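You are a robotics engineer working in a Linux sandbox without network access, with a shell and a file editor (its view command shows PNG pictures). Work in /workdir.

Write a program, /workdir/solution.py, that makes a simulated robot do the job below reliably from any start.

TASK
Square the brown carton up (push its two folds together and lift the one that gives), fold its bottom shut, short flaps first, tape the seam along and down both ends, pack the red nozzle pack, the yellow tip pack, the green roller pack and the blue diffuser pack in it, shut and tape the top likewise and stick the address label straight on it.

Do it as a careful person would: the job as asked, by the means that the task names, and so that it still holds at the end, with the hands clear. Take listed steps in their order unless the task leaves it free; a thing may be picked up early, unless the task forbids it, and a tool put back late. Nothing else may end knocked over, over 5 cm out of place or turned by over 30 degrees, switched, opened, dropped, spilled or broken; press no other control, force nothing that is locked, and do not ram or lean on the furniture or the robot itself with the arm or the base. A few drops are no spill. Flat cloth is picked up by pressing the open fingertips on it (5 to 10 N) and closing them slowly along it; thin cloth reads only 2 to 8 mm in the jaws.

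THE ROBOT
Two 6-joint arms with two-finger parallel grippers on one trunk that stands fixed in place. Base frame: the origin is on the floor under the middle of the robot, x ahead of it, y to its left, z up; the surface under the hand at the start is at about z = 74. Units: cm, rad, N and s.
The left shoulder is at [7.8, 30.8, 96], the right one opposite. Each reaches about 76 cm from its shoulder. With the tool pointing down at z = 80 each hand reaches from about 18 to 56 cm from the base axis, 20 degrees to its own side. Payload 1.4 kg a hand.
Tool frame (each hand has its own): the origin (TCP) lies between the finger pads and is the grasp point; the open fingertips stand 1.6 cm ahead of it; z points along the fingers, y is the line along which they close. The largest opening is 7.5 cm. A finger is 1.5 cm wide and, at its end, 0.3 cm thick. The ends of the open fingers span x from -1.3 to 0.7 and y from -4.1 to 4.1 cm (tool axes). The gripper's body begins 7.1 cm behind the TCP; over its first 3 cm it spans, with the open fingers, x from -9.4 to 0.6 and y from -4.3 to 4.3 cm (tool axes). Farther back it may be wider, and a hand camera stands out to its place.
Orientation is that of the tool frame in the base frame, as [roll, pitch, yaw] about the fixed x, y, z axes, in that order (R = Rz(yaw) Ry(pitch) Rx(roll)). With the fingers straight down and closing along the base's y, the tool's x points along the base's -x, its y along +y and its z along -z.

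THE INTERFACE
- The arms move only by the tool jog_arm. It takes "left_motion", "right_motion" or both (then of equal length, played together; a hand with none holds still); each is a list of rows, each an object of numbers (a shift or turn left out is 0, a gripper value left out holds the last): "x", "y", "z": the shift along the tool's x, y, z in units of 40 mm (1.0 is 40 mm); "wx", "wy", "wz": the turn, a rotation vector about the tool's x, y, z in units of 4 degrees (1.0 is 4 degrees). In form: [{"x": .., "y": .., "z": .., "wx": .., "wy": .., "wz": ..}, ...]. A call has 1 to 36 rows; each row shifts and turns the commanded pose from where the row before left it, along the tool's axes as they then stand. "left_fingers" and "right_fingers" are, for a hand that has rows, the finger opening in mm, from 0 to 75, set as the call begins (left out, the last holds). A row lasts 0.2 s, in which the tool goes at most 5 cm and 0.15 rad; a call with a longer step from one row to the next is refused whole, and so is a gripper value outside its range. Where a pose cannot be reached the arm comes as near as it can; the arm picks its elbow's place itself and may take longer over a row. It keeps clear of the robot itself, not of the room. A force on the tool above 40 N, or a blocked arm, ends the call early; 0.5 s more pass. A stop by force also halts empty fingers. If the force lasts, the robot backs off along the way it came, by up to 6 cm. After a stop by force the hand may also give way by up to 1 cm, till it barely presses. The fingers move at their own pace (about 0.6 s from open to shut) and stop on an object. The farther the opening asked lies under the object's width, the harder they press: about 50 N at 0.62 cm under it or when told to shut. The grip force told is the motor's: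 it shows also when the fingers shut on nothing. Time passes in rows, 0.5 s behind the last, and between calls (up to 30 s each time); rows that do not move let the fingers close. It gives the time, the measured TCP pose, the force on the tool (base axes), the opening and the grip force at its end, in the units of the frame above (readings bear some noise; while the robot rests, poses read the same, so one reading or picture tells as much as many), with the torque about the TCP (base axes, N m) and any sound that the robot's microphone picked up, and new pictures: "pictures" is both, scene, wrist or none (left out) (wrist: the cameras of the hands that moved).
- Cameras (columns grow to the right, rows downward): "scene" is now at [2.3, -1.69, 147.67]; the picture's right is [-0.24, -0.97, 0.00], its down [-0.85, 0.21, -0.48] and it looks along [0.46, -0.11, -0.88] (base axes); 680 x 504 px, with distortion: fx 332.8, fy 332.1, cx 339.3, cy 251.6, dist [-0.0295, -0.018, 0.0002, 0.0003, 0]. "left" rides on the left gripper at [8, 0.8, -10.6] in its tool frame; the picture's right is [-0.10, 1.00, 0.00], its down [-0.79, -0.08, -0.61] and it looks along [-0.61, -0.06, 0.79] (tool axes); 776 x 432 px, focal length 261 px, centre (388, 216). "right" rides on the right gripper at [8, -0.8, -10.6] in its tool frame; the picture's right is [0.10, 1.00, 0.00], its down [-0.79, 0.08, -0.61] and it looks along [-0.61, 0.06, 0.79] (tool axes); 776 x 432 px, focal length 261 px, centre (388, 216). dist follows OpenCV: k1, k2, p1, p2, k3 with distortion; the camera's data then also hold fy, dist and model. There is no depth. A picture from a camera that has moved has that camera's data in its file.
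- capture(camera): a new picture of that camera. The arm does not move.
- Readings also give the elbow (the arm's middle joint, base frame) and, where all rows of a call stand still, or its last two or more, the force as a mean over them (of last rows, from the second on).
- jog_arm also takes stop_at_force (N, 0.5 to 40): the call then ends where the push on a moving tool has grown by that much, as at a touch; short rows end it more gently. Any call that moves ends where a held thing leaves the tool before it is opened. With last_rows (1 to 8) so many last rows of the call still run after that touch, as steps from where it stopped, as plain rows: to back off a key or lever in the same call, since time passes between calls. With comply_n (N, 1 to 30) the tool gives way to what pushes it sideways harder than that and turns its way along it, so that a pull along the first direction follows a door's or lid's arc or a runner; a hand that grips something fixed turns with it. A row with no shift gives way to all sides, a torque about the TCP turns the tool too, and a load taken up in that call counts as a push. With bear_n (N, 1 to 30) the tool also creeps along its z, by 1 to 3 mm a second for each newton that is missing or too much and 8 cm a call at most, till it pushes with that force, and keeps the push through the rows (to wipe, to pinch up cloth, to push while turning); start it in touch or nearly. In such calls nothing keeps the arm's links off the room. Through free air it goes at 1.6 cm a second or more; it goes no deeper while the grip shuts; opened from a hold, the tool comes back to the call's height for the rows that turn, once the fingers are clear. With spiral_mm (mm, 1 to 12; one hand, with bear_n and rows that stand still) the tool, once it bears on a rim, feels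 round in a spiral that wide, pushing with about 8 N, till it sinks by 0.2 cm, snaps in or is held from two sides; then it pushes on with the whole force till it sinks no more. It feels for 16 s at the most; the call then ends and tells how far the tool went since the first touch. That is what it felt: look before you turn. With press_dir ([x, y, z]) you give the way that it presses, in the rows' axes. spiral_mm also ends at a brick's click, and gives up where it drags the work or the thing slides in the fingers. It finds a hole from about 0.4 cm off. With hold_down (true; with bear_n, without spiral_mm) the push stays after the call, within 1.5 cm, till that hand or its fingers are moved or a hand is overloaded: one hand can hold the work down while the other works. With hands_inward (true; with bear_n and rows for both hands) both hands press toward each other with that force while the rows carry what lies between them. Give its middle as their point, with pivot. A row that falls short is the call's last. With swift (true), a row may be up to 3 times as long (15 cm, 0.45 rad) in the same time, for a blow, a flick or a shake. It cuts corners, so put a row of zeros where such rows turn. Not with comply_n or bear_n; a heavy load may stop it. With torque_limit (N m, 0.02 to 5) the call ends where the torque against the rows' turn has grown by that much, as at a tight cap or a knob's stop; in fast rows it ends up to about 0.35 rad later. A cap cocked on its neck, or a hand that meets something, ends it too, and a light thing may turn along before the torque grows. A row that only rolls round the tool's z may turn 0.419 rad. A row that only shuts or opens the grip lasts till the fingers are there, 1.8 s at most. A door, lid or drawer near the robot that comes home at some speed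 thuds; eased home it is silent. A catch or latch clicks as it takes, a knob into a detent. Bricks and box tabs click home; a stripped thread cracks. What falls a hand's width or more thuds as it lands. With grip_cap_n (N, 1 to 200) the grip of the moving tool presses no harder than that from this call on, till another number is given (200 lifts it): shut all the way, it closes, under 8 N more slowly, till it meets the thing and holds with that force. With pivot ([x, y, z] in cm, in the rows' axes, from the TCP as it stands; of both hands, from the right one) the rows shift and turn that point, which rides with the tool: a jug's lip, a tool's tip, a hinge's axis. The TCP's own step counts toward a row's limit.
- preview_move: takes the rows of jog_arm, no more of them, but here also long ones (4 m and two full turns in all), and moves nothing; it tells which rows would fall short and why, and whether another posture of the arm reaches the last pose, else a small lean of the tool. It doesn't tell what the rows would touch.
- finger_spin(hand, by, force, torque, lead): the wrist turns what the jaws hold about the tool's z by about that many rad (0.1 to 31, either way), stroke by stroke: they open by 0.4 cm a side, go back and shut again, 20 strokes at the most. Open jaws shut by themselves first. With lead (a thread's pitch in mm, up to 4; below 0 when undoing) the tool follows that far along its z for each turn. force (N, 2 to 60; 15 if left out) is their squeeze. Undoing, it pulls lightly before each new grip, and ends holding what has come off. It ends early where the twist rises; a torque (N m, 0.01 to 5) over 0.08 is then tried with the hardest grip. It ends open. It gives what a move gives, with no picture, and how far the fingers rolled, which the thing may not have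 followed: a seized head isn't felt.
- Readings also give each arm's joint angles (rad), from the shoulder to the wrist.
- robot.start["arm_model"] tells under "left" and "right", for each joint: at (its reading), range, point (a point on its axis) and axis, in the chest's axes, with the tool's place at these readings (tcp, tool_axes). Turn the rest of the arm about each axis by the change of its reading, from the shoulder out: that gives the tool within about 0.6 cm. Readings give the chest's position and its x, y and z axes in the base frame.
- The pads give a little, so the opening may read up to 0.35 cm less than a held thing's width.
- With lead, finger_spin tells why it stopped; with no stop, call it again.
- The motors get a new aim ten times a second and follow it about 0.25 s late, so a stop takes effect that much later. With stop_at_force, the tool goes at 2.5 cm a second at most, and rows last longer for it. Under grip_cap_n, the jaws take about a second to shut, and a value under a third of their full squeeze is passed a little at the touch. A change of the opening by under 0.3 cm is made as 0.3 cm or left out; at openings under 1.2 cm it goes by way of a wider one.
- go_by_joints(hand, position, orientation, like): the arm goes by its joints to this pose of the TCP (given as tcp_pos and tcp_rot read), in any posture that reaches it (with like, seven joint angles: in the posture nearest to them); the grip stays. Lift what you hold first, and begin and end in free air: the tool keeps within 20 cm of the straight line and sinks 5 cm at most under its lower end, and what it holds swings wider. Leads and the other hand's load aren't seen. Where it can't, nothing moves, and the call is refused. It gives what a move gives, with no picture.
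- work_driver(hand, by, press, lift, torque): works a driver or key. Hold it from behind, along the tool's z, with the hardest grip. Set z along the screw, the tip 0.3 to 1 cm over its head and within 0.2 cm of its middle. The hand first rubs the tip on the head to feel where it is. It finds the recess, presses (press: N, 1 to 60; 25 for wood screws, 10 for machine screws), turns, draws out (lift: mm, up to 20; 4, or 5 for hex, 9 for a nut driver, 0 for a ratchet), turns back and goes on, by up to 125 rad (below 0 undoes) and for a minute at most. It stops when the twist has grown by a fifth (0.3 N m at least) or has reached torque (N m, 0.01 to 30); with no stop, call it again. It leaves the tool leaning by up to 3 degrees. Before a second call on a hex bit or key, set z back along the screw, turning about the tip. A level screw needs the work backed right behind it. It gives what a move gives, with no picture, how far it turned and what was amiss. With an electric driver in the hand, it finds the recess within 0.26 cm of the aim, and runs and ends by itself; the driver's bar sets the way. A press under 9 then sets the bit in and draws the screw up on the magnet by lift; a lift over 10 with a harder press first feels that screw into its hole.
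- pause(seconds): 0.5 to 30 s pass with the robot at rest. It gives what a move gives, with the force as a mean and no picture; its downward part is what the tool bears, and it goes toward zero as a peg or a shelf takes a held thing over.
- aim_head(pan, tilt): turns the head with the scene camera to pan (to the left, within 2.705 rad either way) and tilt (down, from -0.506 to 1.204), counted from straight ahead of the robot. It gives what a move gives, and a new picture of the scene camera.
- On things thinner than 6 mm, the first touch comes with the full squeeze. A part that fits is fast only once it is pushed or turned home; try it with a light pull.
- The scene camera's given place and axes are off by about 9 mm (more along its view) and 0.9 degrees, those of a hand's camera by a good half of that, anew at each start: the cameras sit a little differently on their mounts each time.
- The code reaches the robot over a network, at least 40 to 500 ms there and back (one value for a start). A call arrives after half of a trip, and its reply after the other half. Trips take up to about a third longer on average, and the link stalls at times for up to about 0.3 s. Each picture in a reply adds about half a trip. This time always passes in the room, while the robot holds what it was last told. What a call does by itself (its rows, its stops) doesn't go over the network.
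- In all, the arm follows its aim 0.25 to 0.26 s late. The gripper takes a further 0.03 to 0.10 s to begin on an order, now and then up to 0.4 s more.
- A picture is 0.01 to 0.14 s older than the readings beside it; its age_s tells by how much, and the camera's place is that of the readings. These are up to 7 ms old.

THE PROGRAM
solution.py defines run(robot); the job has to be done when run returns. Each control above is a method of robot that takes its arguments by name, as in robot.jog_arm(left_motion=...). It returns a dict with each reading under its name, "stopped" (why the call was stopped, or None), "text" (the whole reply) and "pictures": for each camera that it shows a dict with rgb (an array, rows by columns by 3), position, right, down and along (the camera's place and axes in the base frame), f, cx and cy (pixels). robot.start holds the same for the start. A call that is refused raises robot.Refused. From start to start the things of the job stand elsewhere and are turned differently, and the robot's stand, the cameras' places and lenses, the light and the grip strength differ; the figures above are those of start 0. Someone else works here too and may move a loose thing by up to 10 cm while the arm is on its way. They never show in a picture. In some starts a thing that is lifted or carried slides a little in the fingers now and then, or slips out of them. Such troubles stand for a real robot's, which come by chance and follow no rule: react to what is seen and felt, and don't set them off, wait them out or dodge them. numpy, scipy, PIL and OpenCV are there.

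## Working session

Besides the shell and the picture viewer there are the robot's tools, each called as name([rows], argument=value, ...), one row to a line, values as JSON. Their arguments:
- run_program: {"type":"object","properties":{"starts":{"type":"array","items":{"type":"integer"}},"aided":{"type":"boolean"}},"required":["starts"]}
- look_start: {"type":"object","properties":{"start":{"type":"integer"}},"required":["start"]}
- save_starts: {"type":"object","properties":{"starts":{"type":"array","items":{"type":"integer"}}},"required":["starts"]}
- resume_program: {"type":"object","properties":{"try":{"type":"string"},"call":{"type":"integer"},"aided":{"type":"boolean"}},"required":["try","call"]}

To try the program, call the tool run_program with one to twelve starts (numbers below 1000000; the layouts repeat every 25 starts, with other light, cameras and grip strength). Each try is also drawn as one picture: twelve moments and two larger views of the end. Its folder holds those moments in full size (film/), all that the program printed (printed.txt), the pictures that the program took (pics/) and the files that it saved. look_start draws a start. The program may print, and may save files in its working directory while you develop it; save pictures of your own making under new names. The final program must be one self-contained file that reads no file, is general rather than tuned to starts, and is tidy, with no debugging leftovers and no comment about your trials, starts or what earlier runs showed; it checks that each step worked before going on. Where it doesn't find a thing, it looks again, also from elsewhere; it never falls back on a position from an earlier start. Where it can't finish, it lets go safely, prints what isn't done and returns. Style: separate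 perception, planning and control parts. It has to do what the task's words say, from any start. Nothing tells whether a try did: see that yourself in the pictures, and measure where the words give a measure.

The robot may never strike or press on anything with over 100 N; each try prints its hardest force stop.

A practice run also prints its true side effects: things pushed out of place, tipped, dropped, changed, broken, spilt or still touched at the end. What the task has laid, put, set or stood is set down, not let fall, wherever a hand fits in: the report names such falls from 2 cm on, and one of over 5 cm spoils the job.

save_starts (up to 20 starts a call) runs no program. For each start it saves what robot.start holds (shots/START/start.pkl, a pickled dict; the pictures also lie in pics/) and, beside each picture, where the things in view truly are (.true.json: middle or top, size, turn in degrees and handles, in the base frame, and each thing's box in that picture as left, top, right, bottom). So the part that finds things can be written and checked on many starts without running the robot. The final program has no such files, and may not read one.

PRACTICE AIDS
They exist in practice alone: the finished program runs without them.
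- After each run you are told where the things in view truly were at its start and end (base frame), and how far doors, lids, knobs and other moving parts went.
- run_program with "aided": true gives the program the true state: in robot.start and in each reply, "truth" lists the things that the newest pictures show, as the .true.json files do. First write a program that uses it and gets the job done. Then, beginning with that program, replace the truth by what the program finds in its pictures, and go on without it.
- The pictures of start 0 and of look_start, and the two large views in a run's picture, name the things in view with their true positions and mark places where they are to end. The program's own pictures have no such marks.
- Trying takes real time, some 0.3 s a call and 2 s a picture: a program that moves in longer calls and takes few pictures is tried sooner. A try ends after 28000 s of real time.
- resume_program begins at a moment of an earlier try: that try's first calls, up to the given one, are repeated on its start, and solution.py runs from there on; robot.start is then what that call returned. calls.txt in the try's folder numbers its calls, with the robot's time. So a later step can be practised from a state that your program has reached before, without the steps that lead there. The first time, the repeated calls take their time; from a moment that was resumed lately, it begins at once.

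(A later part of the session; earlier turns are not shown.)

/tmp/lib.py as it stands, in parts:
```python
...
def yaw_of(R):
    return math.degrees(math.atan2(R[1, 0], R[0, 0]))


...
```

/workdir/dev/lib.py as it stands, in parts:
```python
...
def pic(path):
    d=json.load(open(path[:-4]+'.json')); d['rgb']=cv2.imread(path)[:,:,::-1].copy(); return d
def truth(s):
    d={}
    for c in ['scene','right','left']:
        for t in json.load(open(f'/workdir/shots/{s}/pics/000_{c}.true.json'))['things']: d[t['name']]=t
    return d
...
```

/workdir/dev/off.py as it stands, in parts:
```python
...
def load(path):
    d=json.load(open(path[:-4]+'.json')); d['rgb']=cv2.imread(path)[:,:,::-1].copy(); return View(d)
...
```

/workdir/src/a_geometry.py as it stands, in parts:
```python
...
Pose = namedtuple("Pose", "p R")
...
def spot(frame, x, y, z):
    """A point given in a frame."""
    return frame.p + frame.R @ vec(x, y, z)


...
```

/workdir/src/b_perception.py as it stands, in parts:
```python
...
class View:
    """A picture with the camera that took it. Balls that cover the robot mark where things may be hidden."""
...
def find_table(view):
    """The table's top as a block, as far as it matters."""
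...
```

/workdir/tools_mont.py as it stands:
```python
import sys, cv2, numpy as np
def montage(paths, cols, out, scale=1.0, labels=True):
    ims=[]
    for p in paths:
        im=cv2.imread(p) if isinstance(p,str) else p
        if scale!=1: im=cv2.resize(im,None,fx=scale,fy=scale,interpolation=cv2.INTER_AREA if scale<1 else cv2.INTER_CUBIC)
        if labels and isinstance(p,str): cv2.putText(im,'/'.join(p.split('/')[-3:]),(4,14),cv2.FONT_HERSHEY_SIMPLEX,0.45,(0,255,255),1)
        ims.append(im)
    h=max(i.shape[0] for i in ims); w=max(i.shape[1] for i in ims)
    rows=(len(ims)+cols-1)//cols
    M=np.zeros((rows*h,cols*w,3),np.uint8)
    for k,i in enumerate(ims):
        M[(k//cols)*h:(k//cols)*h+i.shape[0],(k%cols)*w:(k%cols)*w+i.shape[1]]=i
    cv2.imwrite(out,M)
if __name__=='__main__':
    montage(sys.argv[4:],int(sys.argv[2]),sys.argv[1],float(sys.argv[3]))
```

```bash
cd /workdir; cat dev/s_roll2.py dev/s_pack.py dev/s_label.py dev/e28.py dev/e29.py dev/e10.py dev/e11.py dev/e30.py dev/lib.py dev/t2.py; python3 dev/list.py
```

```text
def carton_line(r, tag):
    out = [r.n, tag]
    for k in ('brown carton', 'left wall', 'right wall', 'back wall'):
        if k in r.fresh: out += [k[0], r.T[k]['centre']]
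    c = r.T['brown carton']
    print(*out, c['yaw'], c['tilt'], 'th', r.T['left wall']['now'], *[x for s in SIDES for x in (r.point(s).round(1), exerted(s, r.aim[s], r.pose(s), r.point(s)).round(1))], r.reply.get('heard') or '')


def roll_frames(start, end, ahead, turn):
    """start, end: poses of the point between the fingers; ahead: how far the far face lies ahead of it."""
    high = start.p[2] - TABLE
    y0, y1 = yaw_of(start.R), yaw_of(end.R)
    corner = lambda a: vec(ahead * cos(a) - high * sin(a), 0, -ahead * sin(a) - high * cos(a))
    edge = vec(*end.p[:2], TABLE) + end.R @ vec(-high, 0, 0)
    landed = lambda a: edge - end.R @ corner(a)
    frames = [start]
    for t in np.linspace(0, 1, 7):
        p = start.p + (landed(turn) - start.p) * t
        frames.append(Pose(vec(p[0], p[1], TABLE + 1.5 - corner(turn * t)[2]), rot_z(y0 + (y1 - y0) * t) @ rot_y(turn * t)))
    return frames + [Pose(landed(a) - UP * d, end.R @ rot_y(turn)) for a, d in ((turn, 0), (45 + turn / 2, 0.3), (90, 0.3))]


def plan_roll(start, end, ahead, blocks, F):
    for turn in (90, 85, 80, 75, 70, 65):
        frames = roll_frames(start, end, ahead, turn); holds = {}
        for s in SIDES:
            best = []; hand = hand_balls(s, 0)
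            for lean in (35, 45, 55):
                for pitch in range(50, 95, 5):
                    h = Hold(pitch, lean)
                    poses = [squeeze_pose(s, f, h, 0, F) for f in frames[::3]] + [squeeze_pose(s, f, h, 2.5) for f in (frames[0], frames[-1])]
                    m = reach_margin(s, *poses)
                    if m < 0: continue
                    room = min(clearance(arm_balls(s, p, hand), blocks + [TABLE_BLOCK]) for p in poses)
                    best.append((round(min(m, 0.15, (room - 1.0) / 10), 3) - 0.0005 * abs(lean - 45), round(m, 2), round(float(room), 1), h))
            holds[s] = max(best) if best else (-1,)
        if min(h[0] for h in holds.values()) > 0.03: break
    print(turn, holds)
    return frames, {s: holds[s][-1] for s in SIDES}


def roll(r, start, end, ahead, solid, F=8):
    frames, H = plan_roll(start, end, ahead, r.blocks(), F)
    at = lambda f, gap, force=0: {s: squeeze_pose(s, f, H[s], gap, force, 0.5) for s in SIDES}
    for s in SIDES: r.travel(s, at(frames[0], 2.5)[s], solid + r.blocks(), 0.0, keep=2.0)
    r.settle(at(frames[0], 2.5))
    r.move(seq([at(frames[0], 0), at(frames[0], -0.4, F)]), step=1, turn=3); r.snap(show=False); carton_line(r, 'grip')
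    for k in (1, 4, 7):
        r.move(seq([at(f, -0.4, F) for f in frames[max(k - 2, 1):k + 1]]), step=1.2, turn=3.5); r.snap(show=False); carton_line(r, k)
    r.move(seq([at(f, -0.4, F) for f in frames[8:]]), step=0.8, turn=3); r.snap(show=False); carton_line(r, 'down')
    r.move(seq([at(frames[-1], 0), at(frames[-1], 2.5)]), step=1, turn=3); r.snap(show=False); carton_line(r, 'free')


def put_gun(r, P, R, solid):
    held = lambda z: bearing('right', Pose(P + UP * z, R), P + R @ GRASP.R.T @ vec(8, 1, 0), UP * 5.0)
    r.travel('right', held(8), solid)
    r.move({'right': held(2)}, step=1.5); r.report('right')
    r.move({'right': [held(0), Pose(P - UP * 0.3, R)]}, step=0.5); r.report('right')
    r.grip('right', 7.5); r.load['right'] = np.zeros((0, 4))
    r.move({'right': r.by('right', 0, 0, 8)}, step=2); r.snap(show=False); print(r.T['red tape gun'], r.reply.get('heard'))


def walls_of(box, high=17.85):
    return [Block(box.p + box.R @ vec(x, y, high / 2), box.R, vec(a, b, high / 2)) for x, y, a, b in ((7.67, 0, 0.2, 11.3), (-7.67, 0, 0.2, 11.3), (0, 11.15, 7.8, 0.2), (0, -11.15, 7.8, 0.2))]


def pack_one(r, name, across, lean, level):
    box = standing(r); solid = [Block(box.p + UP * 9, box.R, vec(7.85, 11.35, 9))]
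    for look in range(3):
        t = r.T[name]; size = t['size']; c = vec(*t['centre'][:2], 76.4)
        others = [block(k['centre'], k['yaw'], k['size']) for n, k in r.T.items() if 'pack' in n and n != name]
        long = t['yaw']; length, width = size[:2]
        best = []
        for az in (long, long + 180) + ((long + 90, long + 270) if length < 5 else ()):
            for pitch in (15, 22, 30, 38, 45):
                pose = Pose(c + rot_z(az) @ vec(length / 2 - 1.6, 0, 0), pointing(pitch, az))
                m = reach_margin('left', pose, shifted(pose, UP * 6))
                room = clearance(arm_balls('left', pose, hand_balls('left', 7.5)), others + solid)
                best.append((round(min(m, 0.1, room / 10) - 0.002 * abs(pitch - 22), 3), pitch, az, pose))
        m, pitch, az, pose = max(best, key=lambda b: b[0]); print(name, size, m, pitch, az)
        r.travel('left', shifted(pose, UP * 5), r.blocks() + solid, 7.5)
        r.settle({'left': shifted(pose, UP * 5)}); r.snap(cam='left', show=False)
        if norm(vec(*r.T[name]['centre']) - t['centre']) < 0.5: break
    r.move({'left': r.by('left', 0, 0, -5)}, step=1.5); r.grip('left', 0, grip_cap_n=20); r.report('left')
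    r.load['left'] = np.array([np.r_[pose.R.T @ (c - UP * 0.9 + rot_z(az) @ vec(d, 0, 0) - pose.p), width / 2] for d in (-length / 4, length / 4)])
    r.move({'left': r.by('left', 0, 0, 6)}, step=2)
    def at(x, z, lean, pitch, room):
        R = rot_y(-lean) @ pointing(pitch, -90)
        return Pose(box.p + box.R @ vec(x, 9.0 - room - (R @ CAMERA_HEAD)[1], z), box.R @ R)
    way = [at(0, 22, 0, 36, 1.8), at(0, 11.5, 0, 36, 1.8), at(across, level + 6.5, lean, 12, 0.5), at(across, level + 3.6, lean, 12, 0.3)]
    print('room', [round(float(clearance(arm_balls('left', p, hand_balls('left', width + 0.8)), walls_of(box))), 1) for p in way], reach_margin('left', *way))
    r.travel('left', way[0], others + solid, keep=2.0); r.settle({'left': way[0]}); r.snap(show=False); r.snap(cam='left', show=False)
    r.move({'left': way[1:]}, step=1.2, turn=4); r.report('left'); r.snap(cam='left', show=False); print(r.T[name]['centre'], r.T[name]['tilt'], standing(r).p)
    r.grip('left', r.opening('left') + 0.9); r.load['left'] = np.zeros((0, 4))
    r.move({'left': way[-2::-1]}, step=1.5, turn=5); r.snap(show=False); r.snap(cam='left', show=False); print(r.T[name]['centre'], r.T[name]['tilt'], r.T[name]['yaw'], standing(r).p)


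def standing(r):
    i = r.T['left wall']; j = r.T.get('right wall', r.T['back wall'])
    if 'dry' in r.reply and 'BOX' in globals(): return BOX
    c = r.T['brown carton']; R = rot_z(wrap(c['yaw'] + 90, 180))
    if 'right wall' not in r.fresh or 'left wall' not in r.fresh:
        return Pose(vec(*c['centre'][:2], TABLE) + R @ vec(7.67 if c['centre'][2] > 83 else -7.67, 0, 0), R)
    p = (vec(*i['centre']) + j['centre']) / 2
    return Pose(vec(p[0], p[1], TABLE), R)


def flat_axes(az, dip, camera):
    return tool_axes(rot_z(az) @ vec(cos(dip), 0, -sin(dip)), rot_z(az) @ LEFT * camera)


def label_line(r, tag):
    t = r.T['address label']; b = r.T['brown carton']
    print(r.n, tag, 'label' if 'address label' in r.fresh else 'old', t['centre'], t['yaw'], t['tilt'], t['foot_top_z'], 'box', b['centre'], b['yaw'], *[x for s in SIDES for x in (r.point(s).round(1), r.opening(s), exerted(s, r.aim[s], r.pose(s), r.point(s)).round(1))], r.reply.get('heard') or '')
BOX = Pose(vec(45.0, -6.8, 74), rot_z(52))
def run(robot):
    r = Rig(robot)
    r.pause(0.5); r.snap(show=False)
    box = standing(r); solid = solid_of(r, 10.45, 0)
    t = r.T['address label']; az = t['yaw'] + 90; D = rot_z(az)
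    edge = vec(*t['centre']) - D @ vec(5.7, 0, 0)
    R = flat_axes(az, 18, 1)
    at = lambda d, z=0: placing(edge + D @ vec(d, 0, z), R)
    r.travel('left', at(-2.5), solid, 3.0, keep=2.0); r.settle({'left': at(-2.5)}); r.snap(show=False); r.snap(cam='left', show=False); label_line(r, 'before')
    r.move({'left': at(1.6)}, step=0.8); r.settle({'left': at(1.6)}); r.snap(show=False); r.snap(cam='left', show=False); label_line(r, 'at')
    r.grip('left', 0, grip_cap_n=200); r.snap(show=False); r.snap(cam='left', show=False); label_line(r, 'shut')
    for d, z in ((0, 1), (-3, 2.5), (-6, 4), (-8, 8)):
        r.move({'left': at(1.6 + d, z)}, step=0.8); r.snap(show=False); r.snap(cam='left', show=False); label_line(r, 'pull')
    R = flat_axes(52 - 90, 30, 1)
    p = placing(box.p + box.R @ vec(0, 4.1, 10.45 + 8), R)
    r.travel('left', p, solid[-1:]); r.snap(show=False); r.snap(cam='left', show=False); label_line(r, 'over')
BOX = Pose(vec(45.0, -6.8, 74), rot_z(52))
def run(robot):
    r = Rig(robot)
    r.pause(0.5); r.snap(show=False); label_line(r, 'start')
    box = standing(r); solid = solid_of(r, 10.45, 0); W = lambda x, y, z: box.p + box.R @ vec(x, y, 10.45 + z)
    hold = lambda y, z, dip: placing(W(0, y, z), flat_axes(52 - 90, dip, 1))
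    def see(tag): r.snap(show=False); r.snap(cam='left', show=False); label_line(r, tag)
    Rr = box.R @ pointing(25, 20)
    press = lambda x, y, z, f=0: bearing('right', placing(W(x, y, z), Rr), W(x, y, z), -UP * f)
    for y, z, dip in ((3.3, 6, 20), (3.8, 3, 20), (4.1, 1.2, 22)):
        r.move({'left': hold(y, z, dip)}, step=0.8); r.settle({'left': hold(y, z, dip)}); see('lay')
    r.travel('right', press(0, -3, 3), solid, 0.0, keep=2.0); r.settle({'right': press(0, -3, 3)}); r.snap(cam='right', show=False)
    r.move({'right': press(0, -3, 0, 6)}, step=0.8); see('pin')
    r.move({'left': hold(4.1, 1.4, 22)}, fingers={'left': 1.5}, wait=3); see('open')
    r.move({'left': hold(6.5, 1.6, 22)}, step=0.6); see('back')
    r.move({'left': hold(12, 4, 22)}, step=1.0); see('back')
    r.travel('left', Pose(vec(25, 45, 100), pointing(10, 30)), solid); see('away')
    r.move({'right': press(0, 5.2, 0, 6)}, step=1.0); see('wipe'); r.snap(cam='right', show=False)
    r.move({'right': press(0, 5.2, 4)}, step=1.0); r.snap(cam='right', show=False)
    r.travel('right', Pose(vec(25, -42, 98), pointing(10, -30)), solid); see('end')
def run(robot):
    r = Rig(robot)
    r.note(robot.start); r.snap()
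    r.quiet=True
    GAP=0.5
    OL=A(0,0.3,1.6); OR=A(0,-GAP/2-0.3,1.6)
    tipof=lambda s: r.pose(s)[0]+r.pose(s)[1]@(OL if s=='left' else OR)
    c = r.T['brown carton']; C0=A(*c['centre']); C0[2]=74; Rc=rot_z(c['yaw']+90)
    W=lambda x,y,z: C0+Rc@A(x,y,z)
    RL=lambda roll: Rc@rot_z(25)@rot([1,0,0],-roll)@pitched(0,0); RR=Rc@rot_z(-25)@rot([1,0,0],40)@pitched(0,0)
    L=lambda p,roll=28: tip(p,RL(roll),OL); Rt=lambda p: tip(p,RR,OR)
    travel(r,left=L(W(-0.5,13.3,6)), right=Rt(W(-0.5,-29,6)), grip=dict(left=0,right=GAP*10))
    r.go(left=L(W(-.5,13.3,2)), right=Rt(W(-.5,-29,2)), step=1.5)
    r.go(left=L(W(-.5,13.3,-1.3)), right=Rt(W(-.5,-29,-1.3)), step=0.5)
    zl=tipof('left')[2]-74; zr=tipof('right')[2]-74
    r.go(left=L(W(-.5,13.3,zl+.4)), right=Rt(W(-.5,-29,zr+.3)), step=1.5)
    r.go(left=L(W(-.5,10.8,zl+.2)), right=Rt(W(-.5,-25.3,zr+.1)), step=1.0)
    a,c=tipof('left'),tipof('right')
    a[2]=74+zl; c[2]=74+zr
    d=Rc@A(0,1,0)
    def show(tag,cc):
        x=r.snap(show=False); t=r.T['brown carton']
        print('  #',r.n,tag,'lw',r.T['left wall']['now'],r.T['back wall']['now'],'tilt',t['tilt'],Rc.T@(A(*t['centre'])-C0),t['yaw'],'L',Rc.T@(tipof('left')-a),r.last['left_contact_force'],'R',Rc.T@(tipof('right')-cc),r.last['right_contact_force'],r.last['stopped'])
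    for F,up in ((4,0),(7,1.5),(10,3),(13,4),(16,4.5),(19,4.5)):
        cc=c+UP*up
        r.go(left=loaded('left',L(a),[(a,d*F*0.7+UP*7)]),right=loaded('right',Rt(cc),[(cc,-d*F+UP*(F*up/37+(up==0)*2))]), step=0.8,turn=2)
        show(F,cc)
        if r.T['left wall']['now']>10 or r.last['stopped']: break
    def arc(th,rad=15):
        t=math.radians(th); return c+d*(15-rad*math.cos(t))+UP*(rad*math.sin(t)-0.5)
    def at(th,F,down=0):
        cc=arc(th); return loaded('right',Rt(cc),[(cc,unit(cc-a)*F+UP*down)])
    r.go(left=loaded('left',L(a),[(a,d*3+UP*7)]),right=[at(20,7),at(30,5)],step=1,turn=3); show(30,arc(30))
    r.go(left=[loaded('left',L(a,k),[(a,d*2+UP*6)]) for k in (28,32,36,40)],right=[at(t,3) for t in (40,50,60,70)],step=1.2,turn=3); show(70,arc(70))
    r.go(left=[loaded('left',L(a,k),[(a,d*2+UP*6)]) for k in (44,48,50)],right=[at(t,2) for t in (80,90,100)],step=1.2,turn=3); show(100,arc(100))
    r.go(right=[at(t,1.5,1) for t in (110,)],step=1.2,turn=3); show(110,arc(110))
    r.go(left=[L(a+d*k+UP*0.4,50) for k in (2,5,7)],right=[at(t,0.5,2) for t in (117,125,133)],step=1.2,turn=3); show(133,arc(133))
    r.go(right=[at(t,0,1) for t in (125,115,105)],step=1.2,turn=3); show(105,arc(105))
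    r.go(right=[Rt(arc(95,15.3)),Rt(arc(85,15.5)),Rt(arc(75,16)),Rt(arc(70,19))],step=1.2,turn=3); show(0,arc(70,19))
def run(robot):
    r = Rig(robot)
    r.note(robot.start); r.snap()
    r.quiet=True
    GAP=0.5
    OL=A(0,0.3,1.6); OR=A(0,-GAP/2-0.3,1.6)
    tipof=lambda s: r.pose(s)[0]+r.pose(s)[1]@(OL if s=='left' else OR)
    C0=A(45,-0.4,74); Rc=rot_z(-13); d=Rc@A(0,1,0)
    RL=lambda roll: Rc@rot_z(25)@rot([1,0,0],-roll)@pitched(0,0); RR=Rc@rot_z(-25)@rot([1,0,0],40)@pitched(0,0)
    L=lambda p,roll=28: tip(p,RL(roll),OL); Rt=lambda p: tip(p,RR,OR)
    a=C0+Rc@A(-0.6,12.2,-0.2); c=C0+Rc@A(-0.5,-25.6,-0.1)
    def show(tag,cc):
        x=r.snap(show=False); t=r.T['brown carton']
        print('  #',r.n,tag,'lw',r.T['left wall']['now'],'tilt',t['tilt'],Rc.T@(A(*t['centre'])-C0),t['yaw'],'R',Rc.T@(tipof('right')-cc),r.last['right_contact_force'],r.last['stopped'])
    def arc(th,rad=15):
        t=math.radians(th); return c+d*(15-rad*math.cos(t))+UP*(rad*math.sin(t)-0.5)
    def at(th,F,down=0):
        cc=arc(th); return loaded('right',Rt(cc),[(cc,unit(cc-a)*F+UP*down)])
    def back(top):
        r.go(right=[at(t,0,1) for t in range(top-8,104,-8)],step=1.2,turn=3)
        r.go(right=[Rt(arc(t,15.3)) for t in (100,90,80,70,60)],step=1.2,turn=3); show('rest',arc(60))
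    def again(top):
        r.go(left=L(a+d*0.5,45),right=Rt(arc(60)),step=2)
        r.go(right=[at(t,2) for t in (70,80,90,100)]+[at(110,1.5,1)],step=1.2,turn=3)
        ts=list(range(118,top+1,8))
        r.go(left=[L(a+d*(t-110)*0.33+UP*0.4,50) for t in ts],right=[at(t,0.5,2) for t in ts],step=1.2,turn=3); show(top,arc(top))
    robot.pause(seconds=20); show('held',arc(133))
    back(133)
    again(142); back(142)
    again(150); back(150)
    robot.pause(seconds=20); show('later',arc(60))
BOX = Pose(vec(42.4, -4.0, 74), rot_z(51))
def look_pose(side, eye, target, up):
    m = INWARD[side]
    along = unit(vec(-0.61, 0.06 * m, 0.79)); right = unit(vec(0.1 * m, 1, 0)); C = np.column_stack([right, np.cross(along, right), along])
    z = unit(target - eye); y = unit(up - z * (up @ z)); Rc = np.column_stack([np.cross(y, z), y, z])
    R = Rc @ np.linalg.inv(C); R = Rotation.from_matrix(R).as_matrix()
    return Pose(eye - R @ vec(8, -0.8 * m, -10.6), R)
def run(robot):
    r = Rig(robot)
    r.pause(0.5); r.snap(show=False)
    box = BOX; solid = [Block(box.p + UP * 5.2, box.R, vec(7.85, 11.35, 5.2))] + r.blocks(); W = lambda x, y, z: box.p + box.R @ vec(x, y, z)
    for side, m in (('right', -1), ('left', 1)):
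        best = []
        for dx in (-14, -8, 0):
            for dy in (10, 14, 18):
                for z in (12, 16, 20):
                    for up in (UP, -UP):
                        p = look_pose(side, W(dx, m * (11.35 + dy), z), W(0, m * 11.35, 6), up)
                        room = clearance(arm_balls(side, p, hand_balls(side, 7.5)), solid + [TABLE_BLOCK] + ROBOT_BLOCKS)
                        if reach_margin(side, p) > 0.03 and room > 2: best.append((dy / math.hypot(dy, dx, z - 6), dx, dy, z, p))
        b = max(best, key=lambda b: b[0]); print(b[:4])
        r.travel(side, b[-1], solid, 7.5); r.snap(cam=side, show=False)
import sys,json,pickle,glob,os,time
sys.path.insert(0,'/workdir')
from tools_mont import montage
for f in ('a_geometry','b_perception','c_planning'): exec(open(f'/workdir/src/{f}.py').read())
np.set_printoptions(precision=2,suppress=True,linewidth=170)
def pic(path):
    d=json.load(open(path[:-4]+'.json')); d['rgb']=cv2.imread(path)[:,:,::-1].copy(); return d
def truth(s):
    d={}
    for c in ['scene','right','left']:
        for t in json.load(open(f'/workdir/shots/{s}/pics/000_{c}.true.json'))['things']: d[t['name']]=t
    return d
def overlay(v,parts,k=3,pad=25,im=None):
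    im=cv2.resize(v.rgb[:,:,::-1].copy(),None,fx=k,fy=k,interpolation=cv2.INTER_CUBIC)
    for p in parts:
        h=cv2.convexHull(((v.project(p)+.5)*k-.5).astype(np.float32)); cv2.polylines(im,[np.round(h*8).astype(np.int32)],True,(255,255,0),1,cv2.LINE_AA,3)
    P=v.project(np.vstack(parts)); a=np.maximum(P.min(0)-pad,0).astype(int)*k; b=(P.max(0)+pad).astype(int)*k
    return im[a[1]:b[1],a[0]:b[0]]
from lib import *
ims=[]
for f in sorted(glob.glob('/workdir/runs/073_*/cal.pkl')):
    D=pickle.load(open(f,'rb')); s=int(f.split('start')[1].split('/')[0]); T=truth(s)
    for d in D:
        for t in d[1].get('truth') or []: T.setdefault(t['name'],t)
    P=[d[1]['pictures']['scene'] for d in D if d[0]=='head']; P=P[::-1]
    t0=time.time(); m=calibrate_head(P); t1=time.time()
    print(s,'mount',m[:3],np.degrees(m[3:]),'%.1fs'%(t1-t0))
    for mm in (m,):
        v=View(P[0],mm); tb=find_table(v); print('  table',spot(Pose(tb.centre,tb.R),-tb.half[0],tb.half[1],0)[:2],spot(Pose(tb.centre,tb.R),-tb.half[0],-tb.half[1],0)[:2],round(yaw_of(tb.R),1),end=' ')
        lf=find_leaflet(v,tb); print('leaflet',lf and (lf.centre,round(yaw_of(lf.R)),lf.half[1]))
        def rep(n,fit,t,dy,per,off=0):
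            if fit.values is None: print('  ',n,None); return
            e=fit.values[:2]-t['centre'][:2] if t else fit.values[:2]
            print('  %s'%n,e,'%.1f'%wrap(fit.values[2]-(t['yaw']+dy if t else 0),per),'(%.2f %.2f)'%(fit.misfit,fit.seen),end='')
        c=find_flat_carton(v,tb); rep('flat',c,T['brown carton'],90,360)
        g=find_gun(v,tb); rep('gun',g,T.get('red tape gun'),0,360)
        l=find_label(v,tb); rep('label',l,T['address label'],90,360); print()
        parts=flat_shape(c.values)+gun_shape(g.values)+label_shape(l.values)
        for n in PACKS:
            p=find_pack(v,n,tb,[block_on(on_table(*g.values),(31,13,6))]); rep(n,p,[t for k,t in T.items() if k.startswith(n) and 'pack' in k][0],0,90 if n=='green' else 180); parts+=pack_shape(n)(p.values)
        print(' %.1fs'%(time.time()-t1))
        ims.append(overlay(v,parts,3))
cv2.imwrite('/workdir/v/m.png',ims[2])
 0 c(44,-23)   18  r(43,-4) y(39,8) g(62,5) b(54,15) lab(74,-7)-87
 1 c(52,-12)    0  r(39,6) y(55,20) g(54,3) b(39,28) lab(69,13)-90 fee(72,13)-90
 2 c(46,-16)   21  r(37,8) y(47,4) g(46,16) b(57,10) lab(68,3)-77
 3 c(39,-20)   10  r(55,-4) y(34,-1) g(42,-2) b(46,17) lab(67,5)-67
 4 c(41,-7)   -3  r(61,-1) y(42,14) g(31,12) b(47,25) lab(59,13)-90 fee(62,13)-90
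 5 c(43,-13)   -6  r(39,21) y(34,10) g(51,9) b(48,26) lab(67,14)-99 gun(57,-42)15
 6 c(44,-28)   15  r(40,-6) y(49,20) g(52,-3) b(58,7) lab(70,1)-124
 7 c(47,-26)   79  r(39,-2) y(37,19) g(52,21) b(46,9) lab(62,2)-108
 8 c(54,-21)  -14  r(50,2) y(42,15) g(67,19) b(41,5) lab(70,-2)-72
 9 c(49,-24)    2  r(43,-3) y(59,-2) g(70,-3) b(43,23) lab(58,15)-103
10 c(49,-13)    7  r(39,16) y(34,29) g(53,6) b(39,7) lab(53,20)-79
11 c(47,-24)   91  r(30,-8) y(51,9) g(33,4) b(41,6) lab(60,-2)-111
12 c(51,-15)   33  r(41,10) y(44,27) g(54,25) b(54,10) lab(74,4)-77
13 c(43,-13)   26  r(50,7) y(37,24) g(49,28) b(56,19) lab(68,6)-106
14 c(49,-19)   11  r(37,16) y(48,12) g(67,-15) b(35,-2) lab(66,7)-77
15 c(38,-25)   42  r(36,-4) y(31,18) g(40,6) b(44,15) lab(60,-5)-54 fee(62,-3)-54
16 c(49,-18)   21  r(50,4) y(44,15) g(68,2) b(56,16) lab(67,21)-104 fee(70,20)-104
17 c(52,-18)    0  r(43,24) y(62,0) g(54,17) b(69,-9) lab(69,8)-90
18 c(46,-6)    5  r(41,12) y(50,12) g(60,5) b(50,24) lab(72,15)-66 fee(74,16)-66
19 c(44,-10)    2  r(45,7) y(48,27) g(45,18) b(67,-4) lab(64,25)-81
20 c(52,-18)    0  r(40,14) y(58,22) g(47,4) b(50,23) lab(69,8)-90
21 c(46,-22)    0  r(39,-2) y(63,-8) g(42,19) b(53,15) lab(64,3)-90
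22 c(33,-8)   12  r(31,12) y(42,14) g(49,24) b(35,36) lab(66,15)-113 fee(68,14)-113
23 c(46,-28)    0  r(35,6) y(50,11) g(43,-11) b(62,-17) lab(64,-2)-90
24 c(41,-13)   25  r(44,15) y(34,21) g(43,5) b(46,24) lab(66,9)-51 fee(68,11)-51
```

View /workdir/start0/pics/000_scene.png

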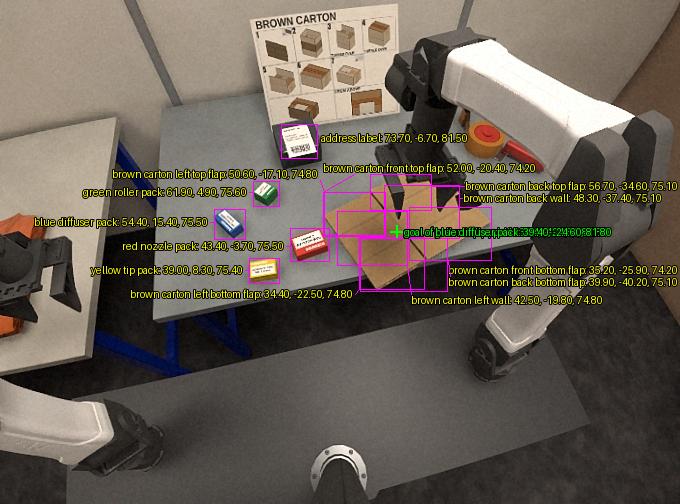

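```bash
cd /workdir; cat sc.py; cat dev/p5.py; grep -n "def move_pack" -A32 dev/ctl0.py; python3 - <<'E'
import json
for t in json.load(open('shots/0/pics/000_scene.true.json'))['things']: print(t)
E
ls runs | tail -30
```

```text
#!/usr/bin/env python3
# usage: sc.py run cam cols scale x0,y0,x1,y1 [indices...]
import sys,glob,cv2
from tools_mont import montage
d=glob.glob('/workdir/runs/%03d_*'%int(sys.argv[1]))[0]
fs=sorted(glob.glob(d+'/pics/*_%s.png'%sys.argv[2])) if sys.argv[2]!='film' else sorted(glob.glob(d+'/film/*.png'))
if len(sys.argv)>6: fs=[fs[int(i)] for i in sys.argv[6:]]
ims=[]
for f in fs:
    im=cv2.imread(f)
    if sys.argv[2] in('left','right'): im=cv2.rotate(im,cv2.ROTATE_180)
    if sys.argv[5]!='-':
        x0,y0,x1,y1=map(int,sys.argv[5].split(',')); im=im[y0:y1,x0:x1]
    k=float(sys.argv[4]); im=cv2.resize(im,None,fx=k,fy=k,interpolation=cv2.INTER_CUBIC if k>1 else cv2.INTER_AREA)
    cv2.putText(im,f.split('/')[-1][:-4],(4,14),cv2.FONT_HERSHEY_SIMPLEX,0.45,(0,255,255),1); ims.append(im)
montage(ims,int(sys.argv[3]),'/workdir/v/m.png')
def run(robot):
    r = Rig(robot); r.note(robot.start); r.quiet=True
    move_pack(r,'blue diffuser pack',(56,45,0))
    move_pack(r,'red nozzle pack',(46,45,0))
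    move_pack(r,'green roller pack',(36,45,0))
    move_pack(r,'yellow tip pack',(56,34,0))
    c = r.T['brown carton']; C0=A(*c['centre']); C0[2]=74; Rc=rot_z(c['yaw']+90)
    R=pitched(5,0)
    p=C0+Rc@A(0,-7.5,1)
    r.quiet=False
    travel(r,left=(A(35,35,95),pitched(10,0)),right=tip(p+UP*6,R),grip=dict(right=75))
    r.go(right=tip(p-UP*1.2,R),step=1)
    r.go(right=tip(A(44,-6,73.8),pitched(5,6)),step=1.5)
    r.go(right=tip(r.pose('right')[0]+UP*6,R),step=1.5)
    r.snap()
196:def move_pack(r, name, xy, side='left'):
197-    t = r.T[name]; p = A(*t['centre']); p[2] = 76.4
198-    R, pitch = pack_R(side, p, t['yaw'], A(xy[0], xy[1], 76.4), xy[2], 'green' in name)
199-    travel(r, grip={side: 75}, **{side: (p + UP * 7, R)})
200-    r.go(step=2, **{side: (p + UP * 3.5, R)}); settle(r, **{side: (p + UP * 3.5, R)})
201-    r.go(step=1, **{side: r.shift(side, (0, 0, -3.5))})
202-    r.go(grip={side: 0}, hold=4, opts=dict(grip_cap_n=15), **{side: r.cmd[side]})
203-    r.go(step=2, **{side: (p + UP * 7, R)})
204-    q = A(xy[0], xy[1], 76.4); R2 = pitched(pitch, xy[2])
205-    travel(r, **{side: (q + UP * 7, R2)})
206-    r.go(step=1.2, **{side: (q - UP * 0.3, R2)})
207-    r.go(grip={side: 75}, hold=2, opts=dict(grip_cap_n=200), **{side: r.cmd[side]})
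208-    r.go(step=2, **{side: (q + UP * 7, R2)})
209-
210-
211-def sq(side, psi, rho, cam=1):
212-    m = MIRROR[side]; d = rot([0, 1, 0], -psi) @ A(0, 0, -1); s = A(0, m, 0); l = math.radians(rho)
213-    return tool_axes(d * math.cos(l) + s * math.sin(l), (-s * math.cos(l) + d * math.sin(l)) * cam)
214-
215-
216-def clamp1(s, centre, yaw, turn, hold, gap=0.0, F=0.0):
217-    psi, rho, cam = hold
218-    n = rot_z(yaw) @ A(0, -MIRROR[s], 0)
219-    p = centre + n * (11.35 + gap)
220-    return loaded(s, tip(p, rot_z(yaw) @ sq(s, psi - turn, rho, cam), (-0.7 if cam > 0 else -0.5 * cam, 0, 1.6)), [(p, n * F)])
221-
222-
223-def clamp(centre, yaw, turn, holds, gap=0.0, F=0.0):
224-    return {s: clamp1(s, centre, yaw, turn, holds[s], gap, F) for s in MIRROR}
225-
226-
227-def plan_holds(path):
228-    holds = {}
{'name': 'brown carton', 'centre': [43.6, -23.1, 74.2], 'size': [22.0, 10.1, 0.4], 'yaw': -72.0, 'tilt': 0, 'foot_top_z': [74.0, 74.3]}
{'name': 'red nozzle pack', 'centre': [43.4, -3.7, 75.5], 'size': [8.0, 5.4, 3.0], 'yaw': 99.0, 'tilt': 0, 'foot_top_z': [74.0, 77.0], 'box': [290, 228, 329, 261]}
{'name': 'brown carton inside', 'top': [39.4, -24.6, 81.8], 'size': [20.8, 13.8], 'yaw': -72.0}
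{'name': 'yellow tip pack', 'centre': [39.0, 8.3, 75.4], 'size': [6.2, 4.2, 2.8], 'yaw': -92.0, 'tilt': 0, 'foot_top_z': [74.0, 76.8], 'box': [249, 258, 279, 283]}
{'name': 'green roller pack', 'centre': [61.9, 4.9, 75.6], 'size': [4.6, 4.6, 3.2], 'yaw': 133.0, 'tilt': 0, 'foot_top_z': [74.0, 77.2], 'box': [253, 181, 279, 206]}
{'name': 'blue diffuser pack', 'centre': [54.4, 15.4, 75.5], 'size': [7.2, 3.6, 3.0], 'yaw': 33.0, 'tilt': 0, 'foot_top_z': [74.0, 77.0], 'box': [214, 209, 245, 239]}
{'name': 'address label', 'centre': [73.7, -6.7, 81.5], 'size': [7.6, 11.4, 0.0], 'yaw': -87.0, 'tilt': 0, 'foot_top_z': [81.4, 81.6], 'box': [281, 124, 317, 158]}
{'name': 'brown carton left bottom flap', 'centre': [34.4, -22.5, 74.8], 'handles': [[32.4, -25.7, 74.9]], 'moves': 'turns', 'axis': [0.31, -0.95, 0.03], 'pivot': [38.1, -21.3, 74.8], 'now': 0.0, 'shut_open': [90.0, 0.0], 'box': [359, 237, 424, 289]}
{'name': 'brown carton front bottom flap', 'centre': [35.2, -25.9, 74.2], 'handles': [[31.2, -23.5, 74.2]], 'moves': 'turns', 'axis': [-0.31, 0.95, 0.0], 'pivot': [38.8, -24.7, 74.2], 'now': 0.0, 'shut_open': [90.0, 0.0], 'box': [360, 238, 447, 291]}
{'name': 'brown carton left wall', 'centre': [42.5, -19.8, 74.8], 'moves': 'turns', 'axis': [-0.95, -0.31, 0.0], 'pivot': [44.9, -26.9, 74.9], 'now': 2.0, 'shut_open': [90.0, 0.0], 'box': [337, 211, 407, 265]}
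{'name': 'brown carton back bottom flap', 'centre': [39.9, -40.2, 75.1], 'handles': [[38.2, -44.5, 75.1]], 'moves': 'turns', 'axis': [0.31, -0.95, 0.0], 'pivot': [43.5, -39.0, 75.1], 'now': 0.0, 'shut_open': [90.0, 0.0], 'box': [409, 207, 491, 260]}
{'name': 'brown carton left top flap', 'centre': [50.6, -17.1, 74.8], 'handles': [[53.4, -16.2, 74.8]], 'moves': 'turns', 'axis': [-0.31, 0.95, -0.03], 'pivot': [46.9, -18.3, 74.8], 'now': 0.0, 'shut_open': [90.0, 0.0], 'box': [324, 192, 384, 236]}
{'name': 'brown carton front top flap', 'centre': [52.0, -20.4, 74.2], 'handles': [[54.9, -19.4, 74.2]], 'moves': 'turns', 'axis': [0.31, -0.95, 0.0], 'pivot': [48.4, -21.6, 74.2], 'now': 0.0, 'shut_open': [90.0, 0.0], 'box': [323, 192, 385, 235]}
{'name': 'brown carton back wall', 'centre': [48.3, -37.4, 75.1], 'moves': 'turns', 'axis': [-0.95, -0.31, 0.0], 'pivot': [51.8, -47.8, 74.9], 'now': 178.0, 'shut_open': [90.0, 0.0], 'box': [384, 185, 459, 238]}
{'name': 'brown carton back top flap', 'centre': [56.7, -34.6, 75.1], 'handles': [[59.6, -33.6, 75.1]], 'moves': 'turns', 'axis': [-0.31, 0.95, 0.0], 'pivot': [53.1, -35.8, 75.1], 'now': 0.0, 'shut_open': [90.0, 0.0], 'box': [370, 174, 431, 210]}
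049_start5
050_start5
051_start5
052_start5
053_start5
054_start5
055_start5
056_start5
057_start5
058_start5
059_start5
060_start5
061_start5
062_start5
063_start5
064_start5
065_start5
066_start5
067_start5
068_start5
069_start5
070_start5
071_start5
072_start5
073_start0
073_start12
073_start16
073_start21
073_start3
073_start9
```

```bash
cd /workdir; for e in 24 25 26 27; do echo "--- e$e"; cat dev/e$e.py | cut -c1-220; done; cat > dev/t6.py <<'E'
from lib import *
for s in range(25):
    T=truth(s); v=View(pic(f'/workdir/shots/{s}/pics/000_scene.png')); tb=find_table(v); F=Pose(tb.centre,tb.R)
    g=T.get('red tape gun')
    print(s,spot(F,-tb.half[0],tb.half[1],0)[:2].round(0),spot(F,-tb.half[0],-tb.half[1],0)[:2].round(0),round(yaw_of(tb.R)),g and (g['centre'][:2],g['yaw']),[k for k in T if 'carton' not in k and 'pack' not in k and 'gun' not in k and 'address' not in k])
E
cd dev; python3 t6.py
```

```text
--- e24
def run(robot):
    r = Rig(robot)
    r.pause(0.5); r.snap()
    F = 8; O = vec(0, 0, 0)
    def side_face(s, frame, gap, force):
        inward = frame.R @ LEFT * INWARD[s]; point = frame.p - inward * (11.35 + gap)
        return bearing(s, placing(point, frame.R @ pointing(15, 0, 30 * INWARD[s]), vec(0, -0.3 * -INWARD[s] * -1, 1.6)), point, inward * force)
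    ways = [('tips', 7.0, lambda s, f, g, force: squeeze_pose(s, f, Hold(15, 77, 1), g, force)), ('closed tips', 0.0, lambda s, f, g, force: squeeze_pose(s, f, Hold(15, 77, 1), g, force)), ('side', 0.0, side_face)]
    for name, opening, how in ways:
        box = standing(r); C = box.p + UP * 13; box = Pose(box.p, np.eye(3))
        at = lambda d, gap=-0.4, force=F: {s: how(s, Pose(C + d, box.R), gap, force) for s in SIDES}
        for s in SIDES: r.travel(s, at(O, 3, 0)[s], solid_of(r, 17.6, 5), opening)
        def go(tag, *a):
            r.move(at(*a), step=1, turn=3); r.snap(show=False); flaps_line(r, tag)
        go(name, O); go('x+3', vec(3, 0, 0)); go('z+2', vec(0, 0, 2.5)); go('z0', O)
        r.move(at(O, 3, 0))
--- e25
AIMS = {'left': Pose(np.array([42.0, 38.0, 98.0]), np.array([[-0.1961747, 0.9396926, 0.2801665], [0.5389855, 0.3420201, -0.7697511], [-0.819152, -0.0, -0.5735764]])), 'right': Pose(np.array([26.8279, 6.2566, 106.2659]), 
def run(robot):
    r = Rig(robot); r.aim.update(AIMS); r.load['right'] = gun_balls(); top = 17.85
    r.pause(0.5); r.snap(show=False)
    box = Pose(vec(45.7, -8.4, 74), rot_z(54))
    pt = box.p + box.R @ vec(3.5, -1, top); pose = placing(pt, pointing(48, -85))
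    r.move({'left': Pose(vec(50, 10, 100), pointing(50, -80))}, step=4)
    r.move({'left': shifted(pose, UP * 2.5)}, step=3)
    for F in (7, 15):
        r.move({'left': [bearing('left', pose, pt, -UP * F)]}, step=1.0); flaps_line(r, 'hold')
    fix = box.R.T @ (read_roller(r) - true_roller(r)) if 'dry' not in r.reply else vec(0, 0, 0); drift = vec(0, 0, 0)
    true = lambda: box.R.T @ (true_roller(r) - box.p)
    def go(s, z, lam, F=(0, 0), step=0.6, learn=(0, 0, 0)):
        r.move({'right': gun_pose(box, s + fix[1] + drift[1], z + fix[2] + drift[2], lam, F, fix[0] + drift[0])}, step=step, turn=4); r.snap(show=False)
        gun_line(r, box, '%.1f %.1f %d %s' % (s, z, lam, F))
        if 'dry' not in r.reply:
            drift[:] += learn * (vec(0, s, z) - true())
            fix[:] = box.R.T @ (read_roller(r) - true_roller(r))
    go(11, top + 1.2, 52, (0, -6), learn=vec(.5, 0, 0))
    for k in range(8):
        go(12 + 0.5 * k, top + 1.2, 52, (0, -5))
        if true()[2] < top + 0.3: break
    z = true()[2] if 'dry' not in r.reply else top - 2
    go(12.55, z, 52, (-5, 0))
    go(12.55, top - 4, 52, (-5, 0), learn=vec(.5, 0, 0))
    go(12.55, top - 6.5, 52, (-5, 0))
    for lam in (45, 38, 31, 24, 17):
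        go(12.55, top - 6.5, lam, (-4, 0))
    go(15, top - 6.5, 17)
    go(19, top - 6.5, 17)
    go(22, top - 2, 17, step=1.5)
    r.move({'left': [r.pose('left'), shifted(r.pose('left'), vec(0, 3, 5))]}, step=1.2)
    r.move({'right': gun_pose(box, 16, top + 6, 0, x=-14)}, step=2); r.snap(show=False)
--- e26
AIMS = {'left': Pose(np.array([49.16, -1.88, 98.37]), np.array([[-0.0255218, 0.9953523, 0.0928571], [0.6677196, 0.0861016, -0.7394167], [-0.7439753, 0.0431313, -0.6668137]])), 'right': Pose(np.array([27.88, -11.4042, 121
AIMS['right'] = Pose(np.array([27.123741392597424, -12.068614940796074, 123.56767940300014]), np.array([[0.0803956525974267, -0.803011320656933, 0.5905161792366432], [-0.005653858631155281, 0.5920569591483323, 0.80587628
def run(robot):
    r = Rig(robot); r.aim.update(AIMS); r.load['right'] = gun_balls(); top = 17.85
    r.pause(0.5); r.snap(show=False)
    Rg = rot_z(15); P = vec(56.8, -42.5, 76.9) + Rg @ GRASP.p
    put_gun(r, P, rot_z(22) @ Rg @ GRASP.R, solid_of(r, top, 0))
    shift_box(r, top, 42, -3, 0, high=0, F=6)
    box = standing(r) if 'dry' not in r.reply else Pose(vec(42, -3, 74), np.eye(3))
    roll(r, Pose(box.p + UP * 11.5, box.R), Pose(vec(44, -3, 81.85), np.eye(3)), 7.85, [block(box.p + UP * 9, yaw_of(box.R), (15.7, 22.7, 18))])
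    roll(r, Pose(vec(44, -3, 81.85), np.eye(3)), Pose(vec(44, -3, 80.35), np.eye(3)), 6.35, [block((41.4, -3, 81.85), 0, (17.85, 22.7, 15.7))])
--- e27
BOX = Pose(vec(43.9, -3.2, 74), np.eye(3))
def run(robot):
    r = Rig(robot)
    r.T.update({'red nozzle pack': {'centre': [46.7, 44.9, 75.5], 'size': [8.0, 5.4, 3.0], 'yaw': 2.0, 'tilt': 0}, 'yellow tip pack': {'centre': [56.4, 34.1, 75.4], 'size': [6.2, 4.2, 2.8], 'yaw': -1.0, 'tilt': 0}, 'gree
    r.pause(0.5); r.snap(show=False)
    solid = [block((43.9, -3.2, 83), 0, (15.7, 22.7, 18))]
    r.travel('right', Pose(vec(25, -42, 98), pointing(10, -30)), solid)
    r.travel('left', Pose(vec(25, 45, 100), pointing(10, 30)), solid); r.snap(show=False); r.snap(cam='left', show=False)
    print({k: t['centre'] for k, t in r.T.items() if 'pack' in k})
    for name, across, lean, level in (('red nozzle pack', -2.7, -7, 0), ('yellow tip pack', 4.0, 12, 0), ('green roller pack', -2.9, -7, 3.0), ('blue diffuser pack', 4.0, 12, 2.8)):
        pack_one(r, name, across, lean, level)
    r.travel('left', Pose(vec(25, 45, 100), pointing(10, 30)), solid); r.snap(show=False)
    fold_short(r, 9.85, holds=(15,), over=143)
    fold_one(r, 10.2, 'right'); fold_one(r, 10.2, 'left')
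    shift_box(r, 10.2, 44, -7, 57, F=7)
    if 'dry' in r.reply: globals()['BOX'] = Pose(vec(44, -7, 74), rot_z(57))
    straddle(r, 10.2)
    P, R = fetch_gun(r, 10.2)
    tape(r, 10.45)
    put_gun(r, P, R, solid_of(r, 10.45, 0))
    r.travel('right', Pose(vec(25, -42, 98), pointing(10, -30)), solid_of(r, 10.45, 0)); r.snap()
0 [34. 35.] [ 34. -29.] 0 None []
1 [33. 45.] [ 33. -19.] 0 None ['label feeder']
2 [28. 44.] [ 28. -82.] 0 None []
3 [27. 33.] [ 27. -29.] 0 None []
4 [19. 44.] [ 19. -76.] 0 None ['label feeder']
5 [29. 52.] [ 29. -18.] 0 ([56.8, -42.5], 15.0) []
6 [36. 38.] [ 36. -19.] 0 None []
7 [19. 37.] [ 19. -86.] 0 None []
8 [33. 40.] [ 33. -72.] 0 None []
9 [33. 35.] [ 33. -82.] 0 None []
10 [19. 45.] [ 19. -56.] 0 None []
11 [19. 30.] [ 19. -72.] 0 None []
12 [32. 39.] [ 31. -16.] 0 None []
13 [28. 45.] [ 28. -22.] 0 None []
14 [19. 34.] [ 19. -84.] 0 None []
15 [23. 36.] [ 23. -25.] 0 None ['label feeder']
16 [39. 45.] [ 39. -15.] 0 None ['label feeder']
17 [32. 38.] [ 32. -12.] 0 None []
18 [ 33. -23.] [ 27. -62.] -10 None ['label feeder']
19 [31. 45.] [ 31. -21.] 0 None []
20 [34. 39.] [ 34. -31.] 0 None []
21 [30. 35.] [ 30. -64.] 0 None []
22 [ 19. -21.] [ 19. -72.] 0 None ['label feeder']
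23 [28. 28.] [ 28. -74.] 0 None []
24 [44. 32.] [ 44. -16.] 0 None ['label feeder']
```

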